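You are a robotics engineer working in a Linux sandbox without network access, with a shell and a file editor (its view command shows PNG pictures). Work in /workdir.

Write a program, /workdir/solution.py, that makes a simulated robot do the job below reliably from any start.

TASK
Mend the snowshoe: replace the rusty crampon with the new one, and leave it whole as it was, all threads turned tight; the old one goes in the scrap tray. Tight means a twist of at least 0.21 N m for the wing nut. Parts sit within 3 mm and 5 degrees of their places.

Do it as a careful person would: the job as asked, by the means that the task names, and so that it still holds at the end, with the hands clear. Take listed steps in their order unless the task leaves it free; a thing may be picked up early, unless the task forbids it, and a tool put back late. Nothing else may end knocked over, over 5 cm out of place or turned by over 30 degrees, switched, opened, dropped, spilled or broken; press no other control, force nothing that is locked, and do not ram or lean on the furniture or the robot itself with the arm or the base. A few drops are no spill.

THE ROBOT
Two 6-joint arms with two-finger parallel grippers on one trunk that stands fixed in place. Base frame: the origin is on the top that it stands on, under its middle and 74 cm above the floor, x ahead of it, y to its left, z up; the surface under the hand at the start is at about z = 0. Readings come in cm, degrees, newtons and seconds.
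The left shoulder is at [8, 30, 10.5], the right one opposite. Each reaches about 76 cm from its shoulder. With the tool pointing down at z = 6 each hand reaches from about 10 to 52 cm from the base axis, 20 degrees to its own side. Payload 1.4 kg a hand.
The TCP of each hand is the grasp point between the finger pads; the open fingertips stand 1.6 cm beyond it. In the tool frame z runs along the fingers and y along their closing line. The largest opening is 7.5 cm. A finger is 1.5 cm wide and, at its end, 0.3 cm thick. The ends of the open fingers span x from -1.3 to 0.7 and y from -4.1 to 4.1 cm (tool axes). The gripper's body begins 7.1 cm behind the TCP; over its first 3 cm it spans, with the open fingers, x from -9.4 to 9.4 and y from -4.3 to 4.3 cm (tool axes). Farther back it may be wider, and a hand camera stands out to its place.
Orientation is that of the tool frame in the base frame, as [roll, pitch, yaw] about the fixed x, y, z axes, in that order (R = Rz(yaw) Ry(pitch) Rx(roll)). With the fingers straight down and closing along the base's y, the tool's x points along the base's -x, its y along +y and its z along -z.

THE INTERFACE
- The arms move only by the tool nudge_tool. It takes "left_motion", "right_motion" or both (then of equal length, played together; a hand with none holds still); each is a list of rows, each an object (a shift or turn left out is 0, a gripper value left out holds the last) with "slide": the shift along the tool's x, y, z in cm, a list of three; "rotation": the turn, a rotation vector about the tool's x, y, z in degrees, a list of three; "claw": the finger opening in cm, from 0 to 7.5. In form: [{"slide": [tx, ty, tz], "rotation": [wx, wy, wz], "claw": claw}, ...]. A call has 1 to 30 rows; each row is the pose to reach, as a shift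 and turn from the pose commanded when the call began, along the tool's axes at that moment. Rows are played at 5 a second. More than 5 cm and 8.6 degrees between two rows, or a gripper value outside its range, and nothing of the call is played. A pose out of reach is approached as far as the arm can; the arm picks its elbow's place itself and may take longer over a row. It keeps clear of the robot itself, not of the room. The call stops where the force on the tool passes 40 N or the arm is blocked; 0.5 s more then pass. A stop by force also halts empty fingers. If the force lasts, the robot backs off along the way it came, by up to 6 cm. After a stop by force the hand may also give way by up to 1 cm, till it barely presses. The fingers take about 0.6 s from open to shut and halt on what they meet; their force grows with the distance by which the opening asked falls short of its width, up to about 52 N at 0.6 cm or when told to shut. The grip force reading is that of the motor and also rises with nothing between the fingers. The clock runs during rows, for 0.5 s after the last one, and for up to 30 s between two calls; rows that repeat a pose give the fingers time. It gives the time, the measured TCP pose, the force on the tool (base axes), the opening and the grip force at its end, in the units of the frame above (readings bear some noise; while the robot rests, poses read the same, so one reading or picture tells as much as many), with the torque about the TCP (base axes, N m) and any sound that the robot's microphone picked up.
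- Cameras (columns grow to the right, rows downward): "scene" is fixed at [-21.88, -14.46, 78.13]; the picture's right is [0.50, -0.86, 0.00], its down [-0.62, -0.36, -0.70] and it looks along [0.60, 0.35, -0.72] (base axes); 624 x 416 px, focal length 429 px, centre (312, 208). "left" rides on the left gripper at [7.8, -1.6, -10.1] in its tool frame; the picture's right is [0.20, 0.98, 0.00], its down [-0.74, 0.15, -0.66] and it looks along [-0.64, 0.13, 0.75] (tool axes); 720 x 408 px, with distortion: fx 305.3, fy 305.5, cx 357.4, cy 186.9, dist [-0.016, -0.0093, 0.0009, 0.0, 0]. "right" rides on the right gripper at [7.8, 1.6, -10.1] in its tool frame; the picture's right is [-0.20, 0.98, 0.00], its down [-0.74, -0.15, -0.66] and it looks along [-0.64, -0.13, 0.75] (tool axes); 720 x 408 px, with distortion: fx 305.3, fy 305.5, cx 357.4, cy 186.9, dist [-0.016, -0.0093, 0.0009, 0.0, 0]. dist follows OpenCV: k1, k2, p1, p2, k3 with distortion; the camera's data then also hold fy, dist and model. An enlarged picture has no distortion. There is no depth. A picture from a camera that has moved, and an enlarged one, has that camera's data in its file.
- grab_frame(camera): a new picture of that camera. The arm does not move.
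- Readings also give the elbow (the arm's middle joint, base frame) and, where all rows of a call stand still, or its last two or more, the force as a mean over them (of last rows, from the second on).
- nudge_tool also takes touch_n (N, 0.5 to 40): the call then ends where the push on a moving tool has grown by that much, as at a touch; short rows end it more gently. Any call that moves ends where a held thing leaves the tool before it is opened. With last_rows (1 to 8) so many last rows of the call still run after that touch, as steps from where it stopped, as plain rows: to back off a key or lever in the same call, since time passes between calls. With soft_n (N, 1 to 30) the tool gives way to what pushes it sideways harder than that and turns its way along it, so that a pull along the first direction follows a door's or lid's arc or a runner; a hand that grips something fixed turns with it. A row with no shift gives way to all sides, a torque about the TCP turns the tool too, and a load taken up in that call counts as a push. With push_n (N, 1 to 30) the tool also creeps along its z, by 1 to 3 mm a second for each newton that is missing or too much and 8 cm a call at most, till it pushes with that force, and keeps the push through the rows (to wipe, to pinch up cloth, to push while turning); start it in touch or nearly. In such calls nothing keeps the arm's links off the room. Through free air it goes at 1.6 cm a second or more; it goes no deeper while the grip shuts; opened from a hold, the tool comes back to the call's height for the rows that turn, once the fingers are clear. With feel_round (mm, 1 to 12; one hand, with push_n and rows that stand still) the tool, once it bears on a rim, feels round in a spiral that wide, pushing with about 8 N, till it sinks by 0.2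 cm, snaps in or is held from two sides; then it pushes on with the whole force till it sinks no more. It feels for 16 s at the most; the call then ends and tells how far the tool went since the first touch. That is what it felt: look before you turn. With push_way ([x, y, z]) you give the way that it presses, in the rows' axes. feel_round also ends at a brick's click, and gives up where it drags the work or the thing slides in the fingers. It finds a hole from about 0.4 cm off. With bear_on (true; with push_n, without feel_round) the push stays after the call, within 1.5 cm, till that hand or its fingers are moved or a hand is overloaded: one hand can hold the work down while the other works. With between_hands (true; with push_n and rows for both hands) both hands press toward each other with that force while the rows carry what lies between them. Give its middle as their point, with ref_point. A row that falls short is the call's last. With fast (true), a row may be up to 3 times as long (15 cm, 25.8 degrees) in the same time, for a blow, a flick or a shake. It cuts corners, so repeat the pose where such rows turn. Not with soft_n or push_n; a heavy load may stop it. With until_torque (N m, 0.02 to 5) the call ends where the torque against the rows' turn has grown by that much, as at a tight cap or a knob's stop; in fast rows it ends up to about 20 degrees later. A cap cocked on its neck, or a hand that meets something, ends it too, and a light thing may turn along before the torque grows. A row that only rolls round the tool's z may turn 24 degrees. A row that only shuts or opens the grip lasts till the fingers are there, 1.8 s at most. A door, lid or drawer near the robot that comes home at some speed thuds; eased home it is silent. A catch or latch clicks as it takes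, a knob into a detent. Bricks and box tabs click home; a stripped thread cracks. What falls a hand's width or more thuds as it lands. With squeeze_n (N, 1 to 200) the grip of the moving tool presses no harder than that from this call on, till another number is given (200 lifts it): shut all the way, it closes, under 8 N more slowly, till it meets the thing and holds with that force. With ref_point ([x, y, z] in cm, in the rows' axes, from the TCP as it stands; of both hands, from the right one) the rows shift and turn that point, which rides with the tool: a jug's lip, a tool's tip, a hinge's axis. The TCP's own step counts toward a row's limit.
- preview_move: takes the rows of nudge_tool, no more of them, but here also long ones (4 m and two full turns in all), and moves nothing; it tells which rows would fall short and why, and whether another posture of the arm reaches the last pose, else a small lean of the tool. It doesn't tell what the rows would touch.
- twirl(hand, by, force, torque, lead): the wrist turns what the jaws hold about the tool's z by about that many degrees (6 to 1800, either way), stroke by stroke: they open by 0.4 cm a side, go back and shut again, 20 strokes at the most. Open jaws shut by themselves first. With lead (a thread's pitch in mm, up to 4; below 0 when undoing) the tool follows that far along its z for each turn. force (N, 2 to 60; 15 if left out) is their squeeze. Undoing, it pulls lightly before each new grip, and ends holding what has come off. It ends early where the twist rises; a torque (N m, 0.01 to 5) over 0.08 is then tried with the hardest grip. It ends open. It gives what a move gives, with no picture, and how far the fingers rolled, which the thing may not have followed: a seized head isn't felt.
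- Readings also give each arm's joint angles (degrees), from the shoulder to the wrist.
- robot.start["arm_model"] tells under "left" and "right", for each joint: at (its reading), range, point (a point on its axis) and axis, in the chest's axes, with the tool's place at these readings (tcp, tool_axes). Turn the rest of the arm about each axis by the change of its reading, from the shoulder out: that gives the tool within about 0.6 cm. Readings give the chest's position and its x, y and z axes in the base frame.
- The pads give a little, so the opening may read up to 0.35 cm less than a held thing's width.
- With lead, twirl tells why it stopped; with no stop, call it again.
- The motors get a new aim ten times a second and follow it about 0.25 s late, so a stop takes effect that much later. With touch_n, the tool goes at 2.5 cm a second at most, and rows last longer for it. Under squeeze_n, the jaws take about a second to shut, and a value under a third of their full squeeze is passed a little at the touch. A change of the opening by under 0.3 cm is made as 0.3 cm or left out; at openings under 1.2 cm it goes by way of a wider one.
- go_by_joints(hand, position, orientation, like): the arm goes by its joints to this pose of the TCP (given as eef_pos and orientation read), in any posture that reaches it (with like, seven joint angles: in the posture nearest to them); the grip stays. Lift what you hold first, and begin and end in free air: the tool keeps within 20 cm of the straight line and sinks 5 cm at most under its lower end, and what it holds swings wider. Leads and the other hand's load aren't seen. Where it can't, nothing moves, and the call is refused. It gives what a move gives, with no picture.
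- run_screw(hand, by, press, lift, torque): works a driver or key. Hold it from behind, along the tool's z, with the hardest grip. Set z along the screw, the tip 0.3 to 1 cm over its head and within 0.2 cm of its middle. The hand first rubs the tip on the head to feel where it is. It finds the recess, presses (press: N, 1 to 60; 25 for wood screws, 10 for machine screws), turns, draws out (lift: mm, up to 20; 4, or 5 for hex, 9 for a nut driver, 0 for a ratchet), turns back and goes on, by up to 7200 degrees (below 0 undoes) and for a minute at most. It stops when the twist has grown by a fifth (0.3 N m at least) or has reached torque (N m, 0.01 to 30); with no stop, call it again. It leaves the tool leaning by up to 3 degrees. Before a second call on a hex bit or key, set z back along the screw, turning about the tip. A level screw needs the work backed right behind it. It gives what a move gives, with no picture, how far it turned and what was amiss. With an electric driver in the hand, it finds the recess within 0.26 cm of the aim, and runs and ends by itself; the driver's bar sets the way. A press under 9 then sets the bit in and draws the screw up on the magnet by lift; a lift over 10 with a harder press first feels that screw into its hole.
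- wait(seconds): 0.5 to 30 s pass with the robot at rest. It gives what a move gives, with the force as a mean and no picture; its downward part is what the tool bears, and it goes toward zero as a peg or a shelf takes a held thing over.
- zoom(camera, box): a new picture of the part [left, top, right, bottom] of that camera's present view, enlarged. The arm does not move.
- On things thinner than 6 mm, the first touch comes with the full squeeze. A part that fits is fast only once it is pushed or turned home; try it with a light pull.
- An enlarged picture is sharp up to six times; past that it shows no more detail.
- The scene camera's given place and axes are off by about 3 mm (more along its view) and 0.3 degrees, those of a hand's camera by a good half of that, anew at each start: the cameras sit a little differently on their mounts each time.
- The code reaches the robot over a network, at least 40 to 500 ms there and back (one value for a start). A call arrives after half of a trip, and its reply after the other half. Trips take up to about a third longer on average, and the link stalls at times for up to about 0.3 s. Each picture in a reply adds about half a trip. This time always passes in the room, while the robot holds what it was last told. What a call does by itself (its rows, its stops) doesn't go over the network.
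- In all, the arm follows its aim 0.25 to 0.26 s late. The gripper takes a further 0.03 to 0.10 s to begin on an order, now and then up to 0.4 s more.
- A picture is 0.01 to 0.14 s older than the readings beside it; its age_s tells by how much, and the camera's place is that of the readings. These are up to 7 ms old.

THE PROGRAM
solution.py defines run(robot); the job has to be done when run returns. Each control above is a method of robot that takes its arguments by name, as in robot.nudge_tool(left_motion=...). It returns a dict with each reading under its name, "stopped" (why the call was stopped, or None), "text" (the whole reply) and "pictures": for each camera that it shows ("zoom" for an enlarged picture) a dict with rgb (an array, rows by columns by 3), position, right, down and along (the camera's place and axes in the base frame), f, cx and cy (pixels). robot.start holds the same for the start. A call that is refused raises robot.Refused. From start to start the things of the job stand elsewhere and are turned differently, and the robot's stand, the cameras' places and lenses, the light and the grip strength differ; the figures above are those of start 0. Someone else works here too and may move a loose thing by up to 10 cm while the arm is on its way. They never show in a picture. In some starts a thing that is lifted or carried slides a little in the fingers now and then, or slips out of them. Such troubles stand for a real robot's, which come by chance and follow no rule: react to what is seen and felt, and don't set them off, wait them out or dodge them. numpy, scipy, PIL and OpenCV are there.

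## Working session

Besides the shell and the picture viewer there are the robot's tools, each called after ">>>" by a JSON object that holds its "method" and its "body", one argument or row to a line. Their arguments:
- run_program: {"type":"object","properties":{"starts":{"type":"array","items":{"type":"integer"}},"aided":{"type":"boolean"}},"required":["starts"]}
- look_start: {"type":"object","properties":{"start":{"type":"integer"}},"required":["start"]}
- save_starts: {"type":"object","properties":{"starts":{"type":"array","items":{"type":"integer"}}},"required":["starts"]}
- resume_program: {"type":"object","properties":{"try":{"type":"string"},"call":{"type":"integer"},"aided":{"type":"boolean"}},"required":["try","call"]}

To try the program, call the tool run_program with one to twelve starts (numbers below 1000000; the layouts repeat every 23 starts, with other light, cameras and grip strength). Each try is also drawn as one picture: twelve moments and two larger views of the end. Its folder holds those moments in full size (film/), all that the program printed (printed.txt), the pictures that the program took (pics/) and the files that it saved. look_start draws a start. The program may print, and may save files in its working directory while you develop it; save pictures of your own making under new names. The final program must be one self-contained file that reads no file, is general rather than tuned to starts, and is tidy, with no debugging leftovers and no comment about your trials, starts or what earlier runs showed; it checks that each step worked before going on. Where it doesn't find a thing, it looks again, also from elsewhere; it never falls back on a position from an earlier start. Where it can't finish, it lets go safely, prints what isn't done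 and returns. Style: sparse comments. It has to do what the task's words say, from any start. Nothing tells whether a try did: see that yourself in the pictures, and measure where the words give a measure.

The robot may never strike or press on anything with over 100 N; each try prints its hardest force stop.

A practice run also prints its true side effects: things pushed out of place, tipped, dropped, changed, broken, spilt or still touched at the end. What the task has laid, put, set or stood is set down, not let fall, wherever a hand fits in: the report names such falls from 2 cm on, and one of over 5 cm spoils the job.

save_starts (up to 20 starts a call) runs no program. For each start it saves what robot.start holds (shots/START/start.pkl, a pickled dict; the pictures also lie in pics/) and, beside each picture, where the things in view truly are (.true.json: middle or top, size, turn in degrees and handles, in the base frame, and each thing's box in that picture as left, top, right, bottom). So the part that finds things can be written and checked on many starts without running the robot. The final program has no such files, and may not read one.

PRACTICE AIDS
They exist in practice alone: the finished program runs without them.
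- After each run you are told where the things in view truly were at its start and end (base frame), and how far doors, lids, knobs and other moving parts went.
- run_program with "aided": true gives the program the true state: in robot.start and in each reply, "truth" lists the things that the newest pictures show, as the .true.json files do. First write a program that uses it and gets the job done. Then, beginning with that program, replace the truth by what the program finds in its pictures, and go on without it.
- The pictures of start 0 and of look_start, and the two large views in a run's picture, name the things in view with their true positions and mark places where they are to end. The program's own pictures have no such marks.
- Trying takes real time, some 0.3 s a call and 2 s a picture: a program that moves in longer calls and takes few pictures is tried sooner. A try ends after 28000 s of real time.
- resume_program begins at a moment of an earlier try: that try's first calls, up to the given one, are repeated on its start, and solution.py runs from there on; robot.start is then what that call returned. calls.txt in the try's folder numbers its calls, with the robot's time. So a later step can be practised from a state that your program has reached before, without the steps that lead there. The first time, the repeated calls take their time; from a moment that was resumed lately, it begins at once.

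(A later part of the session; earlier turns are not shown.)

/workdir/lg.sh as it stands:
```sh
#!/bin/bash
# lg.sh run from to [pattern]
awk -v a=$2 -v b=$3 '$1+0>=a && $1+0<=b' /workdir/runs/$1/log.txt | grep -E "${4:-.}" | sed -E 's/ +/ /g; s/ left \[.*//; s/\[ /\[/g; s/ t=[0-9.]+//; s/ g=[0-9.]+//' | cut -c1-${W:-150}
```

```bash
cd /workdir && W=170 ./lg.sh 026_start276 0 60 'found|spots|lying|learn|travel|route'|head -70; echo; W=170 ./lg.sh 026_start276 262 400 | grep -vE "^[0-9]* (learn|route|shut|release)" | cut -c1-140
```

```text
 0 travel right
 0 route 11 2.8 0.2
 1 travel
 1 route 11 2.9 0.2
 4 spots [([31.5, 11.5, -135.0], 0.84), ([38.5, 18.5, 45.0], 0.65)]
 5 lying 0.77 [31.31 11.17 7.61 1.36 -0.68 -134.75]
 5 found snowshoe [31.15 11.16 7.8 -0. -0. -134.75]
 5 travel 5
 5 route 20 2.7 0.5
 7 learn 0.83 [0.75 0. -0.08 2.16 0.22 -2.15]
 8 travel 5
 8 route 9 2.5 0.2
 10 learn 0.84 [-0.23 -0.2 0.02 0.28 0.27 -0.22]
 11 travel 5
 11 route 9 2.7 0.4
 13 learn 0.9 [0.12 0.12 -0.06 0.39 0.27 0.36]
 15 spots [([57.1, -0.8, -135.0], 0.65)]
 16 spots [([74.5, 52.5, 171.0], 0.74), ([66.0, 52.0, 9.0], 0.57)]
 17 lying 0.14 [76.03 52.02 0.02 0.03 0.06 -178.7 ]
 18 lying 0.14 [65.69 51.06 -0.04 0.14 -0.08 9.84]
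 19 lying 0.1 [70.53 51.57 -0.03 0.09 0.05 -176.72]
 20 lying 0.08 [75.38 43.68 0.06 0.16 -0.04 -161.67]
 21 spots [([2.0, 0.5, 126.0], 0.48), ([53.5, 6.5, 45.0], 0.47)]
 22 lying 0.38 [3. 2.16 2.99 -0.52 1.67 -49.29]
 23 lying 0.59 [54.46 6.81 -0.09 -0.13 -0.17 49.59]
 24 lying 0.67 [1.83 -2.39 0.93 -5.09 -1.94 -139.63]
 24 found new crampon [1.83 -2.39 0. -0. -0. -139.71]
 25 spots [([11.5, 33.0, 12.0], 0.35), ([10.0, 33.5, 96.0], 0.31)]
 26 spots [([11.0, -13.0, 42.0], 0.25), ([22.0, 4.0, 78.0], 0.24)]
 26 travel
 26 route 11 2.8 0.2
 28 spots [([11.0, 33.0, 60.0], 0.35), ([13.0, 36.5, 60.0], 0.31)]
 29 spots [([9.0, -34.0, 6.0], 0.31), ([27.5, 1.0, 156.0], 0.28)]
 29 travel
 29 route 14 2.6 0.4
 31 spots [([11.5, 32.5, 0.0], 0.32), ([11.5, 33.5, 78.0], 0.32)]
 32 spots [([62.5, 35.0, 60.0], 0.66), ([65.5, 34.5, 138.0], 0.64)]
 33 lying 0.95 [64.25 35.7 -0.58 -0.16 1.77 56.1 ]
 33 found scrap tray [64.25 35.7 0. 0. 0. 56.11]
 33 travel 5.0
 33 route 13 1.2 0.3
 36 learn 0.85 [0.04 0.04 0.1 0.15 -0.05 -0.03]
 45 learn 0.87 [0.07 0.06 -0.12 0.24 0.12 -0.54]
 52 learn 0.87 [-0.02 -0. 0.03 0.18 0.02 -0.01]
 58 learn 0.88 [0.03 0.02 0. 0.1 0.13 -0.12]

 262 learn 0.9 [-0.01 0.06 -0.01 -0.53 -0.24 0.14]
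 262 in hand 0.87 [0.07 0.01 0.01 0.59 0.17 -0.23] -> [0.06 -0.27 4.4 -1.09 -0.16 0.08]
 262 scrap rusty crampon
 262 see_tray -99.72
 262 travel
 262 route 16 0.8 17.0
 263 . l 15 at [-46.18 2.26 2.61] 37 lag [-0.23 -0.32 -0.53 -0.95 1.31 -0.11] F=[-3.2, -0.7, -3.3] T=[-0.04, 0.01, 0.01] gap=5.38 roll=-107.
 264 lying 0.47 [65.79 34.06 -0.25 0.71 0.17 58.55]
 264 spots [([66.8, 36.2, 48.0], 0.33)]
 264 lying 0.57 [66.14 32.69 -1.15 0.67 -0.27 58.44]
 264 !! see_on_table Lost('the scrap tray is not where it was')
 264 !! see_tray Lost('the scrap tray is not where it was')
 264 !! scrap Lost('the scrap tray is not where it was')
 264 !! remove_crampon Lost('the scrap tray is not where it was')
 264 lift 3.39
 265 . l 4 at [-46.09 1.94 4.53] 37 lag [-0.49 -0.17 -2.03 -1.49 2.97 0.01] F=[-7.3, -0.4, -4.8] T=[-0.08, -0.02, 0.01] gap=5.38 roll=-107.2
 265 lift right -1.26
 265 locate scrap tray
 265 rest
 265 travel
 265 route 14 0.9 7.3
 266 . l 13 at [-19.8 -30.91 6.86] 120 lag [0.22 0. -0.32 -0.46 0.17 -0.29] F=[2.3, 1.0, 1.4] T=[0.05, 0.06, -0.02] gap=5.38 roll=-53.0 
 266 rest right
 267 spots [([64.0, 34.5, 60.0], 0.86), ([66.5, 35.0, 150.0], 0.6)]
 268 lying 0.89 [64.58 35.26 -0.02 -0.03 0.05 58.35]
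 268 found scrap tray [64.56 35.26 0. 0. 0. 58.35]
 268 remove_crampon
 268 scrap rusty crampon
 268 see_tray -109.26
 268 travel
 268 route 17 1.1 14.4
 269 . l 16 at [-46.54 10.9 2.31] 30 lag [-0.75 0.19 -0.82 -0.84 2.18 0.09] F=[-12.2, -1.6, -4.1] T=[-0.06, -0.02, 0.04] gap=5.38 roll=-110.
 270 lying 0.7 [64.67 35.08 0.18 -0.25 0.48 57.37]
 270 spots [([65.6, 33.3, 60.0], 0.4)]
 270 lying 0.99 [65.59 34.48 0.24 -0.45 0.27 57.38]
 270 learn 0.99 [-0. -0.09 -0.22 0.5 -0.02 0. ]
 270 on table scrap tray [65.47 34.63 0. 0. 0. 57.43]
 271 in hand 0.89 [0.05 0.02 0.05 1.07 0.2 -0.18] -> [-47.41 11.38 0.69 29.32 22.52 25.29]
 271 travel
 271 route 5 2.1 2.0
 272 . l 4 at [-40.64 7.4 -1.12] 25 lag [-0.46 0.15 -1.41 -0.38 2.01 0.3 ] F=[9.0, 0.9, -0.4] T=[0.02, 0.08, 0.06] gap=5.38 roll=-110.5 
 272 set_down rusty crampon 0.4
 273 . l 20 at [-40.38 7.64 -1.71] 25 lag [-0.41 -0.15 -1.05 -0.57 1.76 -0.09] F=[-1.3, 0.4, -2.4] T=[-0.06, -0.03, 0.0] gap=5.38 roll=-110.
 274 . l 20 at [-40.66 7.74 -1.05] 25 lag [-0.15 -0.02 -0.38 -0.12 0.33 0.01] F=[4.5, 0.0, 0.2] T=[0.0, 0.04, 0.01] gap=5.38 roll=-110.5 
 275 . l 20 at [-40.86 7.86 -0.65] 25 lag [0.07 0.05 0.02 0.23 0.11 0.08] F=[-2.0, -0.4, -2.5] T=[0.02, 0.02, -0.01] gap=5.38 roll=-110.6 
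 276 . l 21 at [-41.09 8.14 -4.26] 25 lag [0.42 0.03 1.43 -0.1 -1.14 -0.11] F=[5.2, 0.8, 2.4] T=[-0.11, 0.21, 0.0] gap=5.38 roll=-110.7 
 276 release rusty crampon
 277 . l 1 at [-41.2 8.45 -4.11] 25 lag [0.3 -0.13 0.15 0.11 -0.87 -0.24] F=[8.8, 0.3, 2.7] T=[-0.06, 0.11, -0.02] gap=6.37 roll=-110.7 
 277 lift 5
 278 . l 5 at [-41.08 8.18 -0.17] 25 lag [0.03 -0.03 -0.9 0.31 -0.31 -0.07] F=[-7.4, 0.0, -2.9] T=[-0.01, -0.08, -0.02] gap=6.37 roll=-110.7
 278 see_tray -109.48
 278 travel
 278 route 5 2.0 1.5
 279 . l 4 at [-44.1 14.11 3.97] 30 lag [0.05 0.2 0.86 0.25 -1.56 0.05] F=[-7.8, 0.0, 0.5] T=[-0.05, -0.03, -0.04] gap=6.37 roll=-107.7 
 280 lying 0.59 [65.41 34.38 -0.04 -0.02 0.04 57.69]
 280 spots [([65.0, 29.1, 72.0], 0.28)]
 280 lying 0.1 [65.27 30.33 -0.46 0.08 0.02 73.68]
 280 !! see_on_table Lost('the scrap tray is not where it was')
 280 !! see_tray Lost('the scrap tray is not where it was')
 280 !! scrap Lost('the scrap tray is not where it was')
 280 !! remove_crampon Lost('the scrap tray is not where it was')
 280 lift 2.03
 281 . l 3 at [-44.04 14.14 4.07] 31 lag [0.04 0.13 -1.07 0.3 0.1 0.08] F=[8.2, -0.2, 1.8] T=[-0.02, 0.04, -0.05] gap=6.37 roll=-107.7 
 281 lift right -1.26
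 281 locate scrap tray
 281 rest
 281 travel
 281 route 17 0.9 9.0
 282 . l 16 at [-19.96 -31.01 6.32] 119 lag [0.26 0.21 -0.84 0.85 -1.13 -0.48] F=[4.3, 0.9, 2.1] T=[0.04, -0.04, -0.04] gap=6.37 roll=-53.3 
 282 rest right
 283 spots [([64.0, 34.5, 60.0], 0.67), ([66.5, 38.5, 60.0], 0.42)]
 284 lying 0.9 [64.53 35.25 0.03 -0.12 0.03 58.24]
 284 found scrap tray [64.57 35.26 0. 0. 0. 58.24]
 284 remove_crampon
 284 rest
 284 mount new crampon 0
 284 fetch new crampon
 284 relay new crampon
 284 !! relay Lost('the new crampon is out of reach')
 284 !! fetch Lost('the new crampon is out of reach')
 284 !! mount Lost('the new crampon is out of reach')
 284 lift -0.32
 284 lift right -1.26
 284 locate new crampon
 284 rest
 284 rest right
 285 spots [([6.5, 24.5, 99.0], 0.47), ([4.5, 22.0, 0.0], 0.45)]
 286 lying 0.21 [6.49 24.93 0.05 -0.05 -0.07 89.09]
 287 lying 0.07 [3.57 22.06 0. 0.03 0. 3.16]
 288 spots [([25.0, 74.5, 36.0], 0.42), ([28.5, 77.5, 45.0], 0.35)]
 289 lying 0.0 [26.41 75.27 0.2 1.32 -0.17 45.97]
 289 rest right
 289 travel
 289 route 31 2.7 0.7
 290 . l 30 at [14.49 -13.7 11.91] 59 lag [0.06 -0.18 -1.25 0.51 -1.01 0.09] F=[2.5, -2.3, 2.8] T=[0.05, 0.02, -0.04] gap=6.37 roll=6.6 
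 291 spots [([53.0, 77.5, 72.0], 0.61), ([51.5, 72.0, 90.0], 0.54)]
 292 lying 0.05 [51.57 77.55 0.03 0.08 -0.13 -97.66]
 293 lying 0.08 [50.78 72.81 -0.1 0.05 0.12 -83.95]
 294 lying 0.21 [52.94 64.24 0.2 0.46 -0.41 -70.28]
 295 lying 0.07 [49.02 75.23 -0.08 -0.24 0.07 -175.56]
 296 spots [([21.0, -10.5, 72.0], 0.79), ([8.0, -22.0, 9.0], 0.68)]
 297 lying 0.81 [21.56 -10.33 -0.74 -1.04 0.66 -107.89]
 297 found new crampon [21.56 -10.33 0. -0. -0. -107.89]
 297 mount new crampon 0
 297 fetch new crampon
 297 pick_up new crampon
 297 rest right
 297 travel 6.5
 297 route 19 1.1 3.2
 298 . l 18 at [21.87 8.44 -0.13] 27 lag [0.2 -0.02 -0.97 -0.02 -1.34 0.16] F=[-3.4, 7.5, -2.4] T=[-0.06, -0.03, 0.06] gap=6.37 roll=-32.5 
 299 lying 0.93 [20.95 -9.82 -0.01 -0.08 -0.06 -107.52]
 299 learn 0.93 [-0. -0.01 0.01 0.08 -0.03 -0. ]
 299 on table new crampon [20.96 -9.82 0. -0. -0. -107.52]
 300 . l 21 at [21.8 7.59 -3.93] 27 lag [0.23 0.15 -1.33 0.67 -1.03 0.05] F=[-2.9, 8.1, -2.2] T=[-0.06, -0.02, -0.02] gap=6.37 roll=-32.0 
 301 . l 20 at [22.02 7.65 -2.6 ] 27 lag [0.12 -0.05 0.01 0.08 0.1 -0.05] F=[-1.0, 2.0, -0.8] T=[0.0, 0.01, -0.01] gap=6.37 roll=-32.3 
 302 lying 0.9 [20.92 -9.81 0.08 -0.18 -0.3 -107.62]
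 302 learn 0.9 [0. -0.03 -0.08 0.3 0.03 -0. ]
 302 on table new crampon [20.92 -9.79 0. -0. -0. -107.62]
 303 . l 20 at [22.07 7.49 -4.16] 27 lag [0. 0.01 -0.24 0.11 -0.3 -0.04] F=[-0.5, 1.4, -1.5] T=[0.0, 0.04, 0.02] gap=6.37 roll=-32.1 
 304 . l 20 at [22.1 7.4 -3.75] 27 lag [-0.08 0.05 0.18 -0.37 0.17 -0.05] F=[-0.3, 0.4, -0.2] T=[0.0, -0.03, -0.02] gap=6.37 roll=-32.2 
 305 lying 0.88 [20.88 -9.84 0. -0.3 -0.3 -107.75]
 305 learn 0.88 [-0. -0.03 -0. 0.36 -0.06 -0. ]
 305 on table new crampon [20.89 -9.82 0. -0. -0. -107.75]
 306 . l 17 at [22.19 7.68 -5.88] 27 lag [0.09 -0.18 0.39 -0.25 -0.06 -0.01] F=[-0.3, -1.2, 0.5] T=[-0.01, 0.04, 0.01] gap=6.37 roll=-32.3 
 306 shut new crampon
 307 . l 1 at [22.2 7.61 -5.93] 27 lag [0.04 -0.14 0.34 -0.22 0.04 -0.02] F=[-1.4, 2.8, 0.0] T=[-0.1, -0.08, -0.02] gap=5.34 roll=-32.3 
 308 in hand 0.92 [0.13 0.02 0.25 0.22 -0.09 -0.18] -> [22.08 7.57 -7.86 -0.11 -0.35 27.17]
 308 lift 3
 309 . l 3 at [22.04 7.54 -3.48] 27 lag [0.1 0.02 -0.21 0.48 0.23 0.09] F=[-2.2, 7.4, -4.2] T=[-0.01, -0.06, 0.0] gap=5.38 roll=-32.3 
 309 thread_on new crampon
 309 travel
 309 route 13 1.1 8.5
 310 . l 12 at [0.3 -0.08 7.21] 0 lag [-0.17 -0.15 -0.2 0.41 0.69 0.26] F=[4.1, -5.4, 1.3] T=[0.07, 0.02, 0.06] gap=5.38 roll=-86.1 
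 311 learn 0.88 [-0.09 -0.08 0.2 -0.33 -0.09 -0.12]
 311 travel
 311 route 2 1.8 0.6
 312 . l 1 at [0.27 -0.11 5.7 ] 0 lag [-0.17 -0.1 -0.21 0.41 0.78 0.18] F=[3.0, -3.0, 0.3] T=[0.02, 0.02, 0.0] gap=5.38 roll=-86.3 
 312 line_up new crampon 0.06
 313 . l 20 at [0.38 -0.04 4.06] 0 lag [-0.19 -0.18 -0.16 0.16 0.62 0.06] F=[0.8, -0.3, -0.8] T=[-0.01, 0.02, -0.02] gap=5.38 roll=-86.4 
 314 . l 20 at [0.06 -0.03 4.22] 0 lag [0.05 0.05 -0. -0.12 0.05 0.05] F=[1.5, -1.8, -0.3] T=[0.0, 0.03, -0.01] gap=5.38 roll=-86.9 
 315 . l 20 at [0.15 0.01 4.2 ] 0 lag [0.01 -0.05 -0.02 -0.06 -0.01 -0.15] F=[1.8, -1.5, 0.3] T=[0.01, 0.04, 0.01] gap=5.34 roll=-86.8 
 316 learn 0.93 [-0.02 0.12 -0.01 -0.32 -0.24 -0.03]
 316 in hand 0.95 [0.16 0. 0.75 -0.24 -1.18 -0.11] -> [-0.05 -0.02 1.77 0.61 -1.15 -0.26]
 317 . l 20 at [0.17 -0.15 4.75] 0 lag [-0.11 0.11 0.02 0.1 0.12 0.09] F=[1.0, -0.2, -1.6] T=[-0.02, 0.02, -0.02] gap=5.34 roll=-85.7 
 318 . l 20 at [0.19 0.2 4.79] 0 lag [0.13 -0.15 0.06 -0.18 -0.17 0.18] F=[1.7, -1.3, -0.7] T=[-0.03, 0.07, -0.04] gap=5.34 roll=-85.6 
 319 . l 20 at [-0.02 -0.14 4.97] 1 lag [0. 0. 0. 0. 0. 0.] F=[2.2, 0.9, -0.7] T=[-0.02, 0.05, -0.07] gap=0.0 roll=-84.2 stopped in row 7 (l
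 319 !! line_up Lost('the new crampon left the fingers')
 319 !! thread_on Lost('the new crampon left the fingers')
 319 !! mount Lost('the new crampon left the fingers')
 319 lift 1.03
 320 . l 2 at [-0.09 -0.28 5.74] 1 lag [-0.05 0.15 -0.27 0.28 0.15 0.01] F=[-2.9, 2.5, -2.2] T=[-0.04, -0.03, 0.05] gap=0.0 roll=-84.3 
 320 lift right -1.26
 320 locate new crampon
 320 find_fallen new crampon
 320 rest
 320 travel
 320 route 24 3.3 0.5
 321 . l 23 at [-19.72 -30.88 7.64] 119 lag [0.17 -0.07 0.47 0.58 -0.32 -0.71] F=[0.3, -1.0, 2.3] T=[-0.06, 0.02, -0.04] gap=0.0 roll=-52.7 
 321 rest right
 323 rest right
 323 travel 7
 323 route 21 4.1 0.4
 324 . l 20 at [0.23 -4.23 10.07] 99 lag [-0.04 0.16 -0.09 -0.36 -0.05 0.11] F=[-1.2, 3.4, -3.3] T=[-0.04, -0.06, -0.06] gap=7.04 roll=2.8 
 325 rest right
 325 travel 7
 325 route 6 4.1 0.1
 326 . l 5 at [3.62 -1.07 10.2 ] 168 lag [-0.1 0.14 0.05 -0.11 -0.22 -0.47] F=[-1.4, 1.0, -1.5] T=[0.0, -0.01, -0.02] gap=7.04 roll=71.4 
 327 rest right
 327 travel 7
 327 route 10 4.1 0.2
 328 . l 9 at [-3.89 -2.1 10.21] 29 lag [0.01 0.09 0.03 -0.04 0.09 0.5 ] F=[3.5, -2.3, 1.8] T=[0.0, -0.01, 0.05] gap=7.04 roll=-65.8 
 329 spots [([30.0, -39.5, 117.0], 0.57), ([19.5, 37.5, 99.0], 0.55)]
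 329 spots [([39.5, -6.5, 45.0], 0.62), ([50.5, 6.0, 54.0], 0.59)]
 329 spots [([31.5, 11.0, 45.0], 0.87), ([28.0, -22.0, 99.0], 0.73)]
 329 spots [([30.0, 11.0, 45.0], 0.8), ([26.5, -19.0, 90.0], 0.67)]
 329 rest right
 329 travel 7
 329 route 11 4.1 0.2
 330 . l 10 at [3.46 0.23 7.76] 178 lag [-0.09 -0.07 0.31 -0.21 -0.31 -0.56] F=[0.5, -0.9, 2.2] T=[0.0, -0.03, -0.03] gap=7.04 roll=80.7 
 331 lying 0.48 [31.21 10.82 7.02 8.22 10.08 -132.91]
 331 lying 0.3 [31.38 11.17 7.04 -7.15 10.38 -132.2 ]
 331 lying 0.42 [29.53 9.94 11.42 -11.91 13.85 43.18]
 331 lying 0.52 [30.95 11.24 7.63 -1.77 2.47 -134.98]
 331 lying 0.62 [30.66 10.98 7.31 8.26 8.82 -131.77]
 331 lying 0.51 [30.01 10.25 7.88 -6.27 -3.89 -135.7 ]
 331 lying 0.55 [30.96 11.18 7.69 -0.41 0.25 -135.75]
 331 lying 0.38 [31.4 11.12 7.29 8.87 2.51 49.19]
 331 lying 0.71 [30.66 10.85 7.92 4.07 -0.79 -135.95]
 331 lying 0.54 [30.94 11.17 7.7 -0.77 0.61 -135.54]
 331 lying 0.64 [30.06 10.57 6.83 5.82 -2.21 46.47]
 331 lying 0.37 [30.74 10.25 6.46 12.06 -0.98 51.34]
 331 lying 0.65 [30.17 10.42 6.88 1.46 -3.45 44.63]
 331 lying 0.55 [30.64 11.04 7.08 -3.27 12.42 44.83]
 331 lying 0.64 [30.06 10.59 6.8 6.24 -2.39 46.54]
 331 lying 0.6 [30.54 10.83 7.27 -2.93 0.36 -136.43]
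 331 lying 0.53 [30.8 11.31 6.45 0.94 4.27 -133.66]
 331 lying 0.71 [30.79 10.46 6.46 14.98 11.53 -133.45]
 331 lying 0.57 [30.23 10.78 6.79 11.3 12.07 -132.94]
 331 lying 0.4 [32.5 12.81 6.52 -15.68 -10.33 -131.46]
 331 askew new crampon OVER [0.74 0.24 -1.34 -3.84 14.37 0.37] world [30.79 10.46 6.46] -134
 331 rest right
 331 travel
 331 route 11 3.3 0.2
 332 . l 10 at [-2.72 -0.82 6.59] 19 lag [0.11 0.02 -0.05 0.29 0.23 0.35] F=[4.1, -2.6, 2.1] T=[-0.04, 0.04, 0.06] gap=7.04 roll=-73.5 
 333 lying 0.53 [30.86 9.89 5.98 21.71 -2.38 -129.33]
 333 !! see_askew Lost('the new crampon is not where it was')
 333 confirmed False [31.5 11. 7.3 45. ]
 333 rest right
 333 travel 7
 333 route 11 2.8 0.2
 334 . l 10 at [14.46 -13.92 13.2 ] 60 lag [-0.08 0.02 0.04 0.12 0.2 0.07] F=[1.4, -1.8, 3.5] T=[0.07, 0.0, -0.06] gap=7.04 roll=6.3 
 335 spots [([19.5, 37.5, 99.0], 0.55), ([22.5, 37.5, 9.0], 0.49)]
 335 spots [([39.5, -6.5, 45.0], 0.66), ([50.5, 6.0, 54.0], 0.59)]
 335 spots [([31.5, 11.0, 45.0], 0.86), ([0.5, -16.0, 81.0], 0.73)]
 335 spots [([1.0, -13.0, 81.0], 0.72), ([30.0, 11.0, 45.0], 0.72)]
 335 rest right
 335 travel 7
 335 route 21 1.1 9.1
 336 . l 20 at [13.63 14.71 2.86] 87 lag [0.03 -0.23 0.22 -0.66 -0.66 -0.61] F=[-6.8, 10.0, -4.5] T=[-0.02, -0.05, 0.02] gap=7.04 roll=9.8 
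 337 lying 0.57 [39.34 -7.62 3.04 -23.45 -12.62 48.25]
 337 lying 0.78 [39.24 -7.55 2.75 3.44 -5.14 -129.78]
 337 lying 0.55 [39.51 -7.76 2.73 21.11 -39.69 -124.42]
 337 lying 0.72 [38.33 -7.35 4.77 -39.3 4.13 40.8 ]
 337 lying 0.66 [38.67 -8.26 3.79 -10.69 -47.97 55.47]
 337 lying 0.68 [39.74 -7.95 2.59 18.45 -33.93 -126.33]
 337 lying 0.43 [40.04 -8.17 1.75 -28.85 -21.28 50.45]
 337 lying 0.75 [39.5 -7.76 2.66 -10.17 -5.25 49.39]
 337 lying 0.44 [39.97 -8.15 2.18 19.1 -36.17 -125.88]
 337 lying 0.68 [39.03 -7.43 3.87 11.2 -37.51 -128.4 ]
 337 lying 0.59 [39.69 -7.98 2.47 -28.72 -12.95 47.73]
 337 lying 0.32 [38.06 -6.7 2.54 4.69 5.58 50.06]
 337 lying 0.55 [39.83 -8.17 2.21 -31.16 -11.97 46.84]
 337 lying 0.51 [39.28 -8.04 2.85 -33.09 -4.93 44.97]
< truncated lines 280-327 >
...47 46.76]
 345 lying 0.0 [36.23 66.96 2.59 8.7 -11.61 44.36]
 345 lying 0.0 [36.02 66.7 3.13 2.97 -16.32 -133.04]
 345 lying 0.0 [35.17 63. 1.25 5.36 -20.02 -131.66]
 345 lying 0.0 [36.67 67.29 2.49 -8.4 29.52 -112.81]
 345 lying 0.0 [36.99 67.32 1.63 24.66 9.87 -131.68]
 345 lying 0.0 [35.4 65.86 2.71 -14.07 -21.25 -127.04]
 345 !! see_askew Lost('the new crampon is not where it was')
 345 confirmed False [37. 64.5 2.5 54. ]
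 345 rest right
 345 travel 7
 345 route 19 1.0 9.0
 346 . l 18 at [-51.28 -37.09 3.33] 102 lag [-0.19 0.21 0.68 0.54 -0.67 0.47] F=[-7.4, -8.7, -2.8] T=[-0.01, -0.02, 0.05] gap=7.04 roll=-79.
 347 lying 0.04 [48.47 71.1 0.56 39.11 -5.28 53.34]
 347 lying 0.01 [46.19 74.67 2.76 20.82 1.01 46.13]
 347 lying 0.04 [47.98 70.97 2.63 -8.64 10.52 37.52]
 347 lying 0.13 [47.69 70.16 1.4 -32.88 5.11 -147.85]
 347 lying 0.08 [48.13 70.73 2.48 27.52 -21.65 51.46]
 347 lying 0.05 [48.56 71.26 2.3 0.45 13.32 -138. ]
 347 lying 0.04 [47.88 70.91 2.46 -12.95 -17.42 -140.05]
 347 lying 0.03 [47.89 71.81 1.03 -23.49 44.16 -114.08]
 347 lying 0.05 [48.8 70.17 2.06 25.12 -37.15 52.19]
 347 lying 0.11 [47.47 70.44 1.41 -30.32 5.04 -148.62]
 347 lying 0.05 [47.49 70.96 2.24 2.89 6.55 28.6 ]
 347 lying 0.02 [47.16 71.81 1.3 27.2 16.41 43.86]
 347 lying 0.03 [47.36 70.59 3.11 -14.73 -0.42 26.61]
 347 lying 0.04 [47.01 70.51 1.33 10.14 20.59 34.83]
 347 lying 0.01 [48.83 70.87 1.85 8.53 -32.54 52.69]
 347 lying 0.03 [47.25 71.58 1.26 -10.96 7.97 -142.46]
 347 lying 0.03 [48.71 71.54 1.43 8.45 6.72 -142.22]
 347 lying 0.02 [46.93 73.53 2.41 -2.3 45.16 -128.5 ]
 347 lying 0.06 [48.24 71.48 2.98 17.52 14.32 -143.41]
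 347 lying 0.05 [46.19 69.43 1.33 -34.75 -17.34 -146.6 ]
 347 !! see_askew Lost('the new crampon is not where it was')
 347 confirmed False [44. 71.5 2.5 36. ]
 347 rest right
 347 travel 7
 347 route 10 2.1 1.1
 348 . l 9 at [-48.77 -31.64 -0.28] -136 lag [0.07 0.02 -0.44 -0.19 0.59 -0.48] F=[6.4, 8.6, 2.3] T=[0.0, 0.05, -0.04] gap=7.04 roll=38.2 
 349 lying 0.01 [44.66 73.19 1.04 17.16 5.49 -144.29]
 349 lying 0.02 [44.41 73.18 0.19 -23.23 36.83 -126.85]
 349 lying 0.0 [40.71 71.99 0.09 14.11 -37.03 -129.64]
 349 lying 0.01 [43.33 73.1 -0.28 -0.94 16.29 55.98]
 349 lying 0.06 [42.49 75.74 0.51 -6.51 -23.13 52.79]
 349 lying 0.03 [44.54 73.22 0.91 5.3 -14.88 33.03]
 349 lying 0.02 [43.58 75.87 -0.93 18.01 -32.13 -136. ]
 349 lying 0.01 [44.08 73.1 -0.03 -14.13 41.47 -130.27]
 349 lying 0.08 [42.54 75.76 0.52 -8.12 -23.18 52.66]
 349 lying 0.0 [43.2 72.99 -0.03 -17.43 -4.59 -126.66]
 349 lying 0.06 [42.96 74.66 0.71 8.26 3.38 43.91]
 349 lying 0.06 [43.13 75.26 0.46 14.37 1.39 41.1 ]
 349 lying 0.06 [43.15 74.04 -0.35 -32.43 -10.4 42.55]
 349 lying 0.05 [43.79 74.22 -0.65 -20.2 3.89 41.12]
 349 lying 0.11 [42.69 75.99 -0.17 7.43 -16.73 51.8 ]
 349 lying 0.01 [45.62 72.39 -0.28 -6.84 -1.43 -124.88]
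 349 lying 0.06 [43.01 74.51 -0.83 15.16 -36.47 -124.56]
 349 lying 0.05 [43.35 74.15 1.27 -5.63 19.28 -125.57]
 349 lying 0.06 [42.75 74.96 0.56 23.12 -9.96 -124.59]
 349 lying 0.06 [40.16 73.16 0.42 -18.73 -12.41 -138.69]
 349 !! see_askew Lost('the new crampon is not where it was')
 349 confirmed False [43. 71.5 0. 45. ]
 349 rest right
 349 travel 7
 349 route 19 1.0 8.7
 350 . l 18 at [-33.47 -23.33 0.67] 169 lag [-0.04 0.17 0.52 0.32 -0.47 0.46] F=[1.6, 3.2, 2.3] T=[-0.03, 0.05, 0.0] gap=7.04 roll=-0.1 
 351 lying 0.17 [47.45 54.29 0.13 -3.45 -6.33 28.34]
 351 lying 0.1 [46.3 53.61 -0.96 4.68 5.45 29.84]
 351 lying 0.1 [46.53 53.74 0.46 -14.56 -1.54 30.29]
 351 lying 0.12 [46.79 53.89 -0.64 -8.54 15.56 27.79]
 351 lying 0.05 [48.12 54.14 0.45 2.99 -14.06 35.93]
 351 lying 0.03 [45.79 53.22 -0.25 -14.68 -3.63 -150.43]
 351 lying 0.12 [46.02 53.43 1.23 5.28 -23.18 -148.17]
 351 lying 0.05 [46.98 53.62 -1.61 -4.19 26.12 -146.68]
 351 lying 0.01 [46.22 53.31 0.3 5.96 -9.41 27.53]
 351 lying 0.12 [45.24 52.95 -0.44 -28.57 -9.02 -148.94]
 351 lying 0.04 [46.66 54.04 -0.1 -4.07 4.52 33.37]
 351 lying 0.0 [44.99 58.06 0.93 7.24 7.08 41.33]
 351 lying 0.02 [44.18 52.26 1.23 -19.04 -9.32 26.07]
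 351 lying 0.0 [46.16 56.08 -0.69 -1.9 18.16 40.52]
 351 lying 0.02 [47.74 54.61 0.91 1.2 -14.61 39.41]
 351 lying 0.02 [47.56 54.44 -0.19 -10.62 2.67 -139.07]
 351 lying 0.03 [44.67 52.31 0.25 14.27 -15.78 -147.1 ]
 351 lying 0.0 [47.44 54.98 -0.39 -12.06 16.36 -136.53]
 351 lying 0.05 [48.25 54.61 0.38 19.86 0.05 -142.22]
 351 lying 0.02 [46.56 53.82 -0.84 -27.35 -4.16 -136.32]
 351 !! see_askew Lost('the new crampon is not where it was')
 351 confirmed False [44. 55. 0. 36.]
 351 rest right
 351 travel 7
 351 route 17 2.3 0.3
 352 . l 16 at [-15.25 -36.25 13.2 ] -165 lag [0.14 0.2 0.05 0.25 -0.22 -0.1 ] F=[2.0, 0.6, 3.0] T=[-0.04, 0.01, 0.03] gap=7.04 roll=-3.4 
 353 spots [([43.0, 72.0, 45.0], 0.67), ([45.5, 75.5, 54.0], 0.62)]
 353 spots [([39.5, -6.5, 45.0], 0.68), ([44.0, 71.5, 36.0], 0.64)]
 353 spots [([31.5, 11.0, 45.0], 0.86), ([0.5, -16.0, 81.0], 0.73)]
 353 spots [([1.0, -13.0, 81.0], 0.72), ([30.0, 11.5, 36.0], 0.69)]
 353 rest
 353 travel
 353 route 8 2.6 0.2
 354 . l 7 at [-19.47 -31.1 7.15] 120 lag [-0.15 -0.09 -0.02 0.03 -0.25 0.39] F=[-3.8, -2.4, -4.4] T=[0.06, -0.01, 0.07] gap=7.04 roll=-52.5
 354 travel right 7
 354 route 30 2.9 0.6
 355 . r 29 at [29.76 1.26 12.92] -150 lag [-0.07 -0.17 -0.28 -0.89 0.52 -0.07] F=[0.2, 1.6, 1.0] T=[-0.09, 0.03, 0.01] gap=7.01 roll=0.3 
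 356 spots [([42.5, 55.5, 54.0], 0.53), ([44.5, 56.5, 162.0], 0.48)]
 356 spots [([50.5, 6.0, 54.0], 0.54), ([46.0, 1.0, 54.0], 0.53)]
 356 spots [([31.5, 11.0, 45.0], 0.79), ([0.5, -16.0, 81.0], 0.73)]
 356 spots [([1.0, -13.0, 81.0], 0.71), ([30.0, 11.5, 45.0], 0.61)]
 356 rest
 356 travel right 7
 356 route 13 2.9 0.3
 357 . r 12 at [27.55 16.4 13.25] 164 lag [0.08 0.07 0.05 0.07 -0.31 -0.34] F=[0.4, 2.5, 1.2] T=[0.0, -0.02, -0.07] gap=7.01 roll=0.4 
 358 spots [([55.5, -35.5, 135.0], 0.65), ([67.5, -33.0, 171.0], 0.61)]
 358 spots [([64.0, -32.5, 171.0], 0.66), ([54.0, -26.5, 45.0], 0.56)]
 358 spots [([0.5, -16.0, 81.0], 0.73), ([31.5, 11.0, 45.0], 0.7)]
 358 spots [([1.0, -13.0, 81.0], 0.71), ([0.0, 19.0, 18.0], 0.59)]
 358 rest
 358 travel right 7
 358 route 26 1.2 11.1
 359 . r 25 at [7.96 51.05 3.07] 89 lag [0.39 -0.29 0.37 0.03 -1.45 0.08] F=[-3.1, -0.3, -1.2] T=[-0.01, -0.1, -0.03] gap=7.01 roll=38.9 
 360 lying 0.11 [60.8 -34.47 2.52 -23.27 5.85 -21.83]
 360 lying 0.33 [63.03 -35.39 4.03 -29.58 -6.22 -29.15]
 360 lying 0.16 [65.31 -35.15 0.81 -2.21 -27.25 157.29]
 360 lying 0.69 [65.95 -36.99 0.38 -40.7 16.23 141.22]
 360 lying 0.15 [62.03 -34.53 3.7 -15.19 19.42 -26.97]
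 360 lying 0.19 [63.06 -35.18 3.75 -4.52 15.18 153.3 ]
 360 lying 0.16 [66.02 -31.33 3.38 22.19 -5.84 -18.2 ]
 360 lying 0.19 [62.9 -34.82 4.24 -7.07 25.79 151.99]
 360 lying 0.12 [64.23 -34.16 2.4 29.82 7.84 169.99]
 360 lying 0.1 [62.6 -35.07 3.08 -42.89 22.01 166.69]
 360 lying 0.67 [62.5 -34.43 4. -2.96 4.46 145.87]
 360 lying 0.55 [62.53 -35.02 4.14 4.69 36.57 143.81]
 360 lying 0.11 [63.43 -35.6 1.42 -4.29 -13.88 154. ]
 360 lying 0.6 [62.5 -34.43 4.01 -2.98 4.47 145.9 ]
 360 lying 0.07 [61.54 -31.57 2.8 33.66 -13.43 173.55]
 360 lying 0.72 [62.33 -34.32 4. -1.41 4.7 -34.15]
 360 lying 0.3 [62.93 -35. 2.55 7.65 2.9 -27.49]
 360 lying 0.54 [62.04 -34.66 4.19 -26.64 6.88 -32.81]
 360 lying 0.07 [62.11 -33.25 2.31 0.85 20.57 -19.58]
 360 lying 0.07 [63.33 -35.42 2.28 -8.77 -10.48 -17.6 ]
 360 askew new crampon OVER [10.34 54.17 -3.8 -5.48 0.57 100.52] world [62.33 -34.32 4. ] -34
 360 rest
 360 travel right
 360 route 4 2.2 0.3
 361 . r 3 at [12.67 51.48 2.62] 132 lag [-0.06 0.09 -1.58 0.32 1.27 -0.05] F=[4.2, 0.7, -1.5] T=[-0.03, -0.01, -0.09] gap=7.01 roll=-1.9 
 362 lying 0.26 [61.86 -35.55 3.63 -4.93 5. -37.65]
 362 !! see_askew Lost('the new crampon is not where it was')
 362 confirmed False [64. -32.5 2.5 171. ]
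 362 rest
 362 travel right 7
 362 route 3 2.0 0.2
 363 . r 2 at [18.07 47.62 0.24] 129 lag [0.22 -0.08 0.04 -0.12 -1.09 0.32] F=[5.6, 0.1, 2.3] T=[0.02, 0.0, -0.03] gap=7.01 roll=-0.5 
 364 lying 0.24 [59.48 -35.37 -0.08 -6.84 -19.53 142.45]
 364 lying 0.18 [54.13 -35.28 -0.46 -27.95 1.99 -45.62]
 364 lying 0.18 [56.17 -32.51 1.1 -36.65 -44.31 133.93]
 364 lying 0.14 [58.68 -35.55 2.21 7.11 -29.49 -39.1 ]
 364 lying 0.1 [54.37 -33.44 0.28 20.65 -15.01 138.19]
 364 lying 0.26 [58.88 -35.41 1.46 -20.38 -15.72 139.9 ]
 364 lying 0.25 [55.79 -32.96 0.78 -27.89 -44.66 137.72]
 364 lying 0.29 [56.61 -32.64 -0.94 -2.03 12.54 135.34]
 364 lying 0.1 [54.06 -33.52 0.66 10.61 18.44 -40.47]
 364 lying 0.31 [58.23 -35.23 2.31 -32.06 -11.06 137.52]
 364 lying 0.37 [59.57 -35.71 0.61 -13.63 -15.26 141.65]
 364 lying 0.14 [55.62 -33.62 -0.43 -3.23 30.04 133.81]
 364 lying 0.41 [56.79 -32.69 -0.79 -31.77 -20.56 136.27]
 364 lying 0.35 [56.55 -32.98 -0.87 -24.29 -1.99 136.8 ]
 364 lying 0.31 [59.15 -35.18 0.23 18.83 -27.88 142.76]
 364 lying 0.22 [59.14 -35.21 0.16 12.12 -11.19 -37.32]
 364 lying 0.29 [55.87 -32.57 -0.13 6.94 -3.13 -40.75]
 364 lying 0.17 [59.06 -35.38 -1.94 -3.84 11.41 -34.85]
 364 lying 0.19 [59.55 -34.87 -2.28 13.98 24.15 -32. ]
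 364 lying 0.24 [59.32 -35.39 0.27 8.96 -16.18 -38.82]
 364 !! see_askew Lost('the new crampon is not where it was')
 364 confirmed False [55.5 -35.5 0. 135. ]
 364 rest
 364 travel right 7
 364 route 5 1.9 0.6
 365 . r 4 at [6.32 53.54 0.55] 87 lag [-0.21 -0.41 0.35 -0.32 -0.09 -0.26] F=[-7.8, 1.0, -0.8] T=[-0.08, 0.11, 0.02] gap=7.01 roll=39.2 
 366 lying 0.04 [68.47 -33.4 -1.13 -8.52 -1.02 162.79]
 366 lying 0.06 [64.66 -34.54 1.75 -18.43 0.21 -7.75]
 366 lying 0.15 [66.93 -35.27 -0.61 -2.69 -30.52 160.06]
 366 lying 0.15 [68.38 -33.39 0.81 24.42 -24.08 -17.25]
 366 lying 0.1 [64.98 -33.98 0.83 32.46 -0.53 176.65]
 366 lying 0.16 [65.33 -34.2 2.66 -9.12 -28.79 158.73]
 366 lying 0.15 [67.14 -35.51 -1.04 -2.68 -29.82 159.9 ]
 366 lying 0.12 [64.56 -34.91 1.16 -25.04 1.59 -7.33]
 366 lying 0.09 [65.07 -34.68 1.04 -3.86 18.43 -8.49]
 366 lying 0.19 [66.12 -34.51 2.4 -25.01 -24.73 155.62]
 366 lying 0.05 [64.54 -35.51 -0.43 4.81 11.65 168.07]
 366 lying 0.12 [66.43 -35.95 1.17 6.47 54.86 166.21]
 366 lying 0.05 [65.7 -34.5 -1.03 0.23 -36.43 163.56]
 366 lying 0.05 [65.46 -34.98 -0.41 -27.81 -9.14 173.75]
 366 lying 0.03 [64.33 -33.95 1.71 35.68 0.79 175.27]
 366 lying 0.17 [65.36 -35.84 -0.48 2.68 4.2 -31.96]
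 366 lying 0.2 [66.2 -35.66 -1.5 19.55 0.07 -18.15]
 366 lying 0.1 [64.98 -35.05 1.04 -25.88 4.44 -9.12]
 366 lying 0.17 [65.9 -31.29 -0.31 17.87 19.43 -20.36]
 366 lying 0.21 [65.35 -34.32 1.67 15.48 -7.5 -21.55]
 366 !! see_askew Lost('the new crampon is not where it was')
 366 confirmed False [67.5 -33. 0. 171. ]
 366 rest
 366 travel right 7
 366 route 13 2.1 0.3
 367 . r 12 at [13.14 43.46 0.17] 136 lag [0.26 -0.16 -0.03 0.22 -1. -0.4 ] F=[-1.7, -0.9, -1.0] T=[0.06, -0.03, -0.03] gap=7.01 roll=0.0 
 368 lying 0.24 [57.18 -28.95 0.03 9.61 -7.47 54.62]
 368 lying 0.28 [56.03 -30.72 -1.88 -11.9 29.17 -127.85]
 368 lying 0.27 [55.76 -31.07 0.41 14.38 -33.25 -128.12]
 368 lying 0.22 [58.54 -28.16 -0.94 -19.47 0.51 -138.65]
 368 lying 0.23 [55.6 -31.05 -0.38 15.43 -17.33 60.9 ]
 368 lying 0.25 [57.22 -28.99 -0.03 9.63 -9.14 55.46]
 368 lying 0.29 [56.04 -30.88 0.23 16.38 -31.59 -127.73]
 368 lying 0.25 [56.53 -30.84 -2.07 -4.52 20.09 -127.71]
 368 lying 0.23 [55.92 -30.9 -0.71 12.66 -9.54 56.57]
 368 lying 0.26 [56.29 -29.16 1.25 -5.65 16.37 38.86]
 368 lying 0.4 [57.45 -29.45 0.04 -28.6 -8.84 46.67]
 368 lying 0.14 [57.26 -29.25 -1.49 15.56 -7.4 60.5 ]
 368 lying 0.26 [55.75 -31.36 -0.02 -28.22 -4.88 45.93]
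 368 lying 0.22 [58.45 -27.63 -0.05 -20.73 4.59 44.52]
 368 lying 0.29 [57.48 -29.03 -0.26 -4.35 -35.94 57.94]
 368 lying 0.29 [58.03 -29.2 -0.48 16.87 -31.43 -126.71]
 368 lying 0.57 [55.65 -31.35 0.18 23.58 -27.06 -125.93]
 368 lying 0.07 [56.51 -30.09 -1.94 -6.08 18.32 -131.88]
 368 lying 0.55 [56.13 -31.24 -0.37 36. -20.92 -121.95]
 368 lying 0.15 [55.34 -30.81 0.39 -21.82 -18.13 -137.24]
 368 !! see_askew Lost('the new crampon is not where it was')
 368 confirmed False [56. -28.5 0. 54. ]
 368 rest right
 368 travel right
 368 route 21 0.9 9.2
 369 . r 20 at [47. 34.66 7.09] 150 lag [-0.3 0.36 -0.11 0.19 0.46 0. ] F=[-2.9, 3.4, -2.5] T=[0.0, 0.06, -0.05] gap=7.01 roll=-51.7 
 369 travel 7
 369 route 31 1.3 9.0
 370 . l 30 at [18.07 20.5 4.74] 83 lag [0.12 0.26 0.59 -0.63 -0.51 -0.11] F=[4.2, -4.1, 4.3] T=[0.11, 0.05, -0.07] gap=7.04 roll=8.8 
 371 lying 0.79 [46.85 -18.49 0.96 2.34 -16.01 138.75]
 371 lying 0.88 [47.63 -18.98 0.25 0.74 -15. 138.71]
 371 lying 0.63 [47.67 -19.12 0.74 5.64 -19.94 138.6 ]
 371 lying 0.65 [46.91 -18.34 0.28 -7.68 -13.04 138.06]
 371 lying 0.83 [44.53 -16.5 1.18 28.41 -25.54 137.71]
 371 lying 0.64 [46.74 -18.31 0.73 -3.1 -15.15 138.37]
 371 lying 0.63 [48.1 -19.34 0.12 2.42 -17.33 138.66]
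 371 lying 0.62 [47.7 -19.04 0.33 1.49 -16.84 138.65]
 371 lying 0.72 [45.07 -17.29 2.33 2.65 -16.28 138.55]
 371 lying 0.67 [47.43 -18.64 -0.31 -10.88 -12.11 137.73]
 371 lying 0.87 [45.64 -17.16 -0.03 -12.55 -10.37 137.47]
 371 lying 0.87 [45.97 -17.4 -0.35 -12.91 -9.01 137.47]
 371 lying 0.87 [44.36 -16.28 0.89 -13.64 -10.18 137.32]
 371 lying 0.68 [45.98 -17.87 1.56 -36.18 -0.87 132.71]
 371 lying 0.84 [48.11 -19.28 -0.32 13.87 -19.15 139.1 ]
 371 lying 0.96 [44.84 -16.54 0.29 9.83 -5.81 -41.31]
 371 lying 0.67 [44.22 -15.92 1.13 17.19 -9.37 -40.39]
 371 lying 0.95 [45.11 -16.65 -0.29 7.12 -11.5 -41.95]
 371 lying 0.92 [47.58 -18.93 0.15 18.22 18.62 -38.14]
 371 lying 0.77 [45.84 -17.66 1.22 0.49 -29.67 -43.04]
 371 askew new crampon OVER [10.03 29.22 -7.51 10.01 7.49 92.99] world [44.84 -16.54 0.29] -41
 371 rest right
 371 travel
 371 route 2 1.9 0.0
 372 . l 1 at [18.06 20.49 4.61] 83 lag [0.12 0.28 0.46 -0.48 -0.38 -0.11] F=[0.9, -1.2, 1.8] T=[0.02, 0.03, -0.02] gap=7.04 roll=8.8 
 373 lying 0.95 [44.55 -16.22 0.19 8.3 -10.55 -41.7 ]
 373 askew new crampon OVER [10.01 28.79 -7.61 14.14 3.94 92.42] world [44.55 -16.22 0.19] -42
 373 confirmed True [44.5 -20. 0. 144. ]
 373 mount new crampon 0
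 373 !! mount Unfinished('the new crampon lies upside down')
 373 lift 1.39
 374 . l 2 at [18.14 20.58 5.14] 83 lag [0.12 0.16 -0.4 0.22 -0.01 -0.09] F=[-1.7, 3.7, -1.3] T=[-0.01, 0.0, 0.0] gap=7.04 roll=8.8 
 374 lift right -1.09
 374 mount new crampon 0
 374 !! mount Unfinished('the new crampon lies upside down')
 374 lift 0.86
 375 . l 1 at [18.1 20.6 5.44] 83 lag [0.17 0.16 -0.98 1.07 0.5 0.05] F=[-1.0, 2.2, -0.7] T=[0.01, -0.01, 0.0] gap=7.04 roll=8.8 
 375 lift right -1.09
 375 mount new crampon 0
 375 !! mount Unfinished('the new crampon lies upside down')
 375 clear_hand
 375 lift 0.56
 376 . l 1 at [18.14 20.68 7.01] 84 lag [0.2 0.09 0.03 -0.25 -0.25 -0.02] F=[-2.4, 4.0, -3.0] T=[0.0, -0.07, 0.02] gap=7.04 roll=8.9 
 376 rest
 376 travel
 376 route 29 1.1 5.1
 377 . l 28 at [-19.96 -30.94 7.15] 120 lag [0.3 0.15 -0.02 0.15 -0.09 -0.12] F=[2.9, 0.1, 0.5] T=[0.07, -0.03, 0.04] gap=7.04 roll=-52.6 
 377 clear_hand right
 377 lift right -1.09
 377 rest right
```

View /workdir/runs/026_start276/film.png

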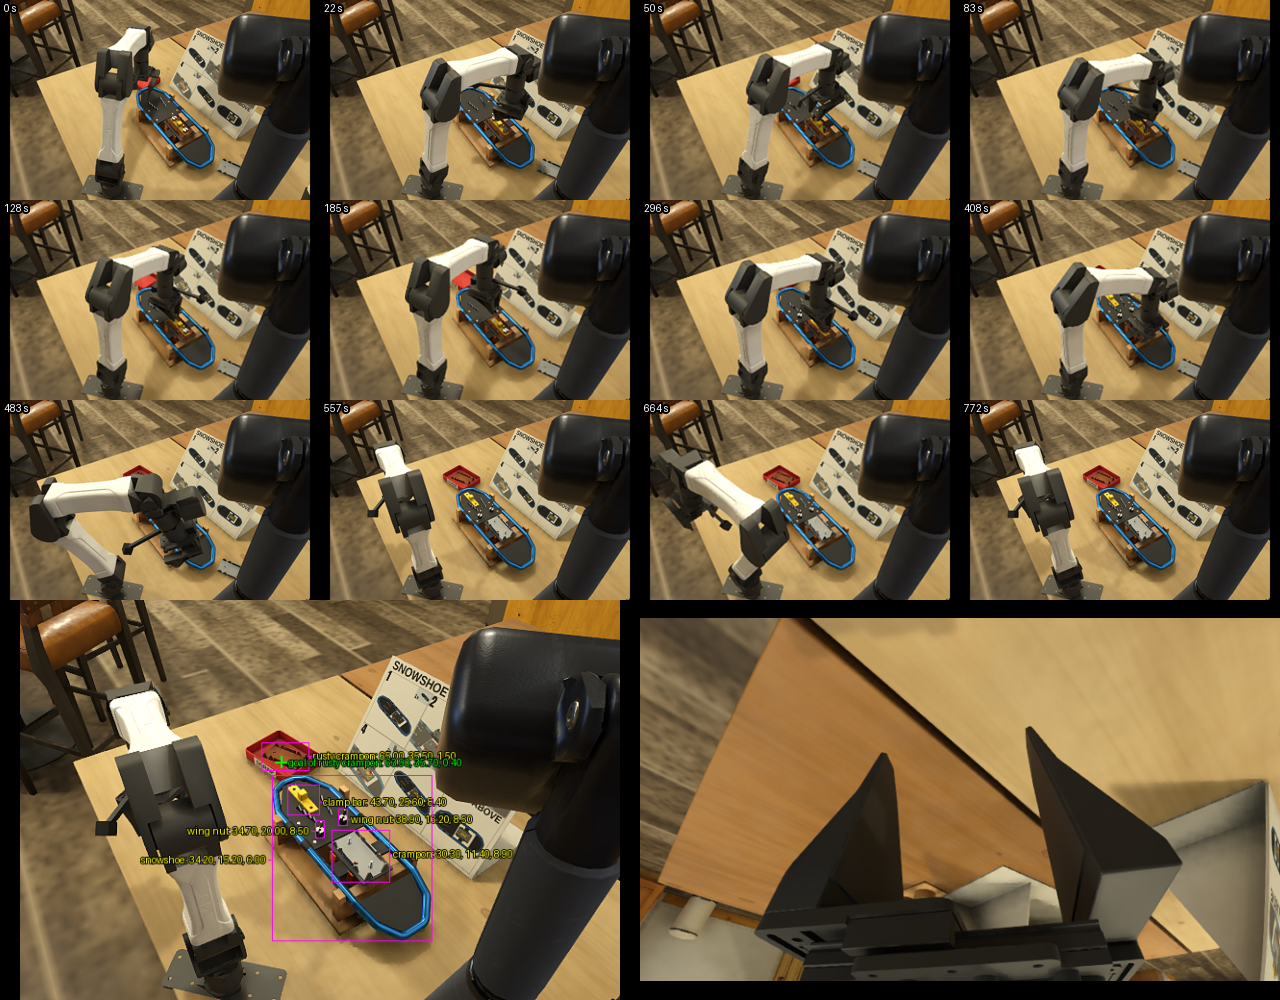

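```bash
cd /workdir && cat slides.py; python3 slides.py 2>&1 | tail -5; ls runs | tr '\n' ' '
```

```text
import sys,re,numpy as np,glob
for run in sorted(sum([glob.glob(f'/workdir/runs/{r}*') for r in sys.argv[1:]],[])):
    try: L=open(run+'/log.txt').read().split('\n')
    except: continue
    last=None; part=''; since=[]
    for l in L:
        m=re.match(r'\s*(\d+)\s+shut (.*)',l)
        if m: last=np.zeros(6); part=m.group(2); since=[]
        m=re.match(r'\s*(\d+)\s+(lift|travel|line_up|set_down|twist)',l)
        if m: since.append(m.group(2))
        m=re.match(r'\s*(\d+)\s+in hand ([\d.]+) \[([^\]]*)\]',l)
        if m and last is not None:
            d=np.array(m.group(3).split(),float)
            if float(m.group(2))<0.5: print(run[-12:],m.group(1),part,'UNSEEN',m.group(2),since); continue
            if (np.linalg.norm((d-last)[:3])>0.3 or abs(d-last)[4]>4) and since: print(run[-12:],m.group(1),part,m.group(2),(d-last).round(2).tolist(),since)
            last=d; since=[]
003_start22 003_start4 003_start6 004_start4 005_start22 006_start4 007_start22 007_start5 007_start8 008_start22 009_start22 010_start22 010_start5 010_start8 011_start22 011_start5 011_start8 012_start5 013_start22 013_start5 014_start13 014_start22 014_start5 015_start13 015_start5 016_start0 017_start0 017_start10 017_start15 017_start19 017_start2 017_start20 017_start22 017_start7 018_start1 019_start1 020_start115 020_start116 020_start117 020_start118 020_start119 020_start120 020_start121 020_start122 020_start123 020_start124 020_start125 020_start126 021_start230 021_start231 021_start234 021_start236 021_start239 021_start240 021_start242 021_start243 021_start245 021_start249 021_start250 021_start252 022_start249 023_start253 023_start255 023_start256 023_start257 023_start258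 023_start259 023_start260 023_start261 023_start265 023_start266 023_start272 023_start275 024_start276 024_start278 024_start279 024_start295 025_start276 026_start276 026_start278 026_start279 026_start295 
```

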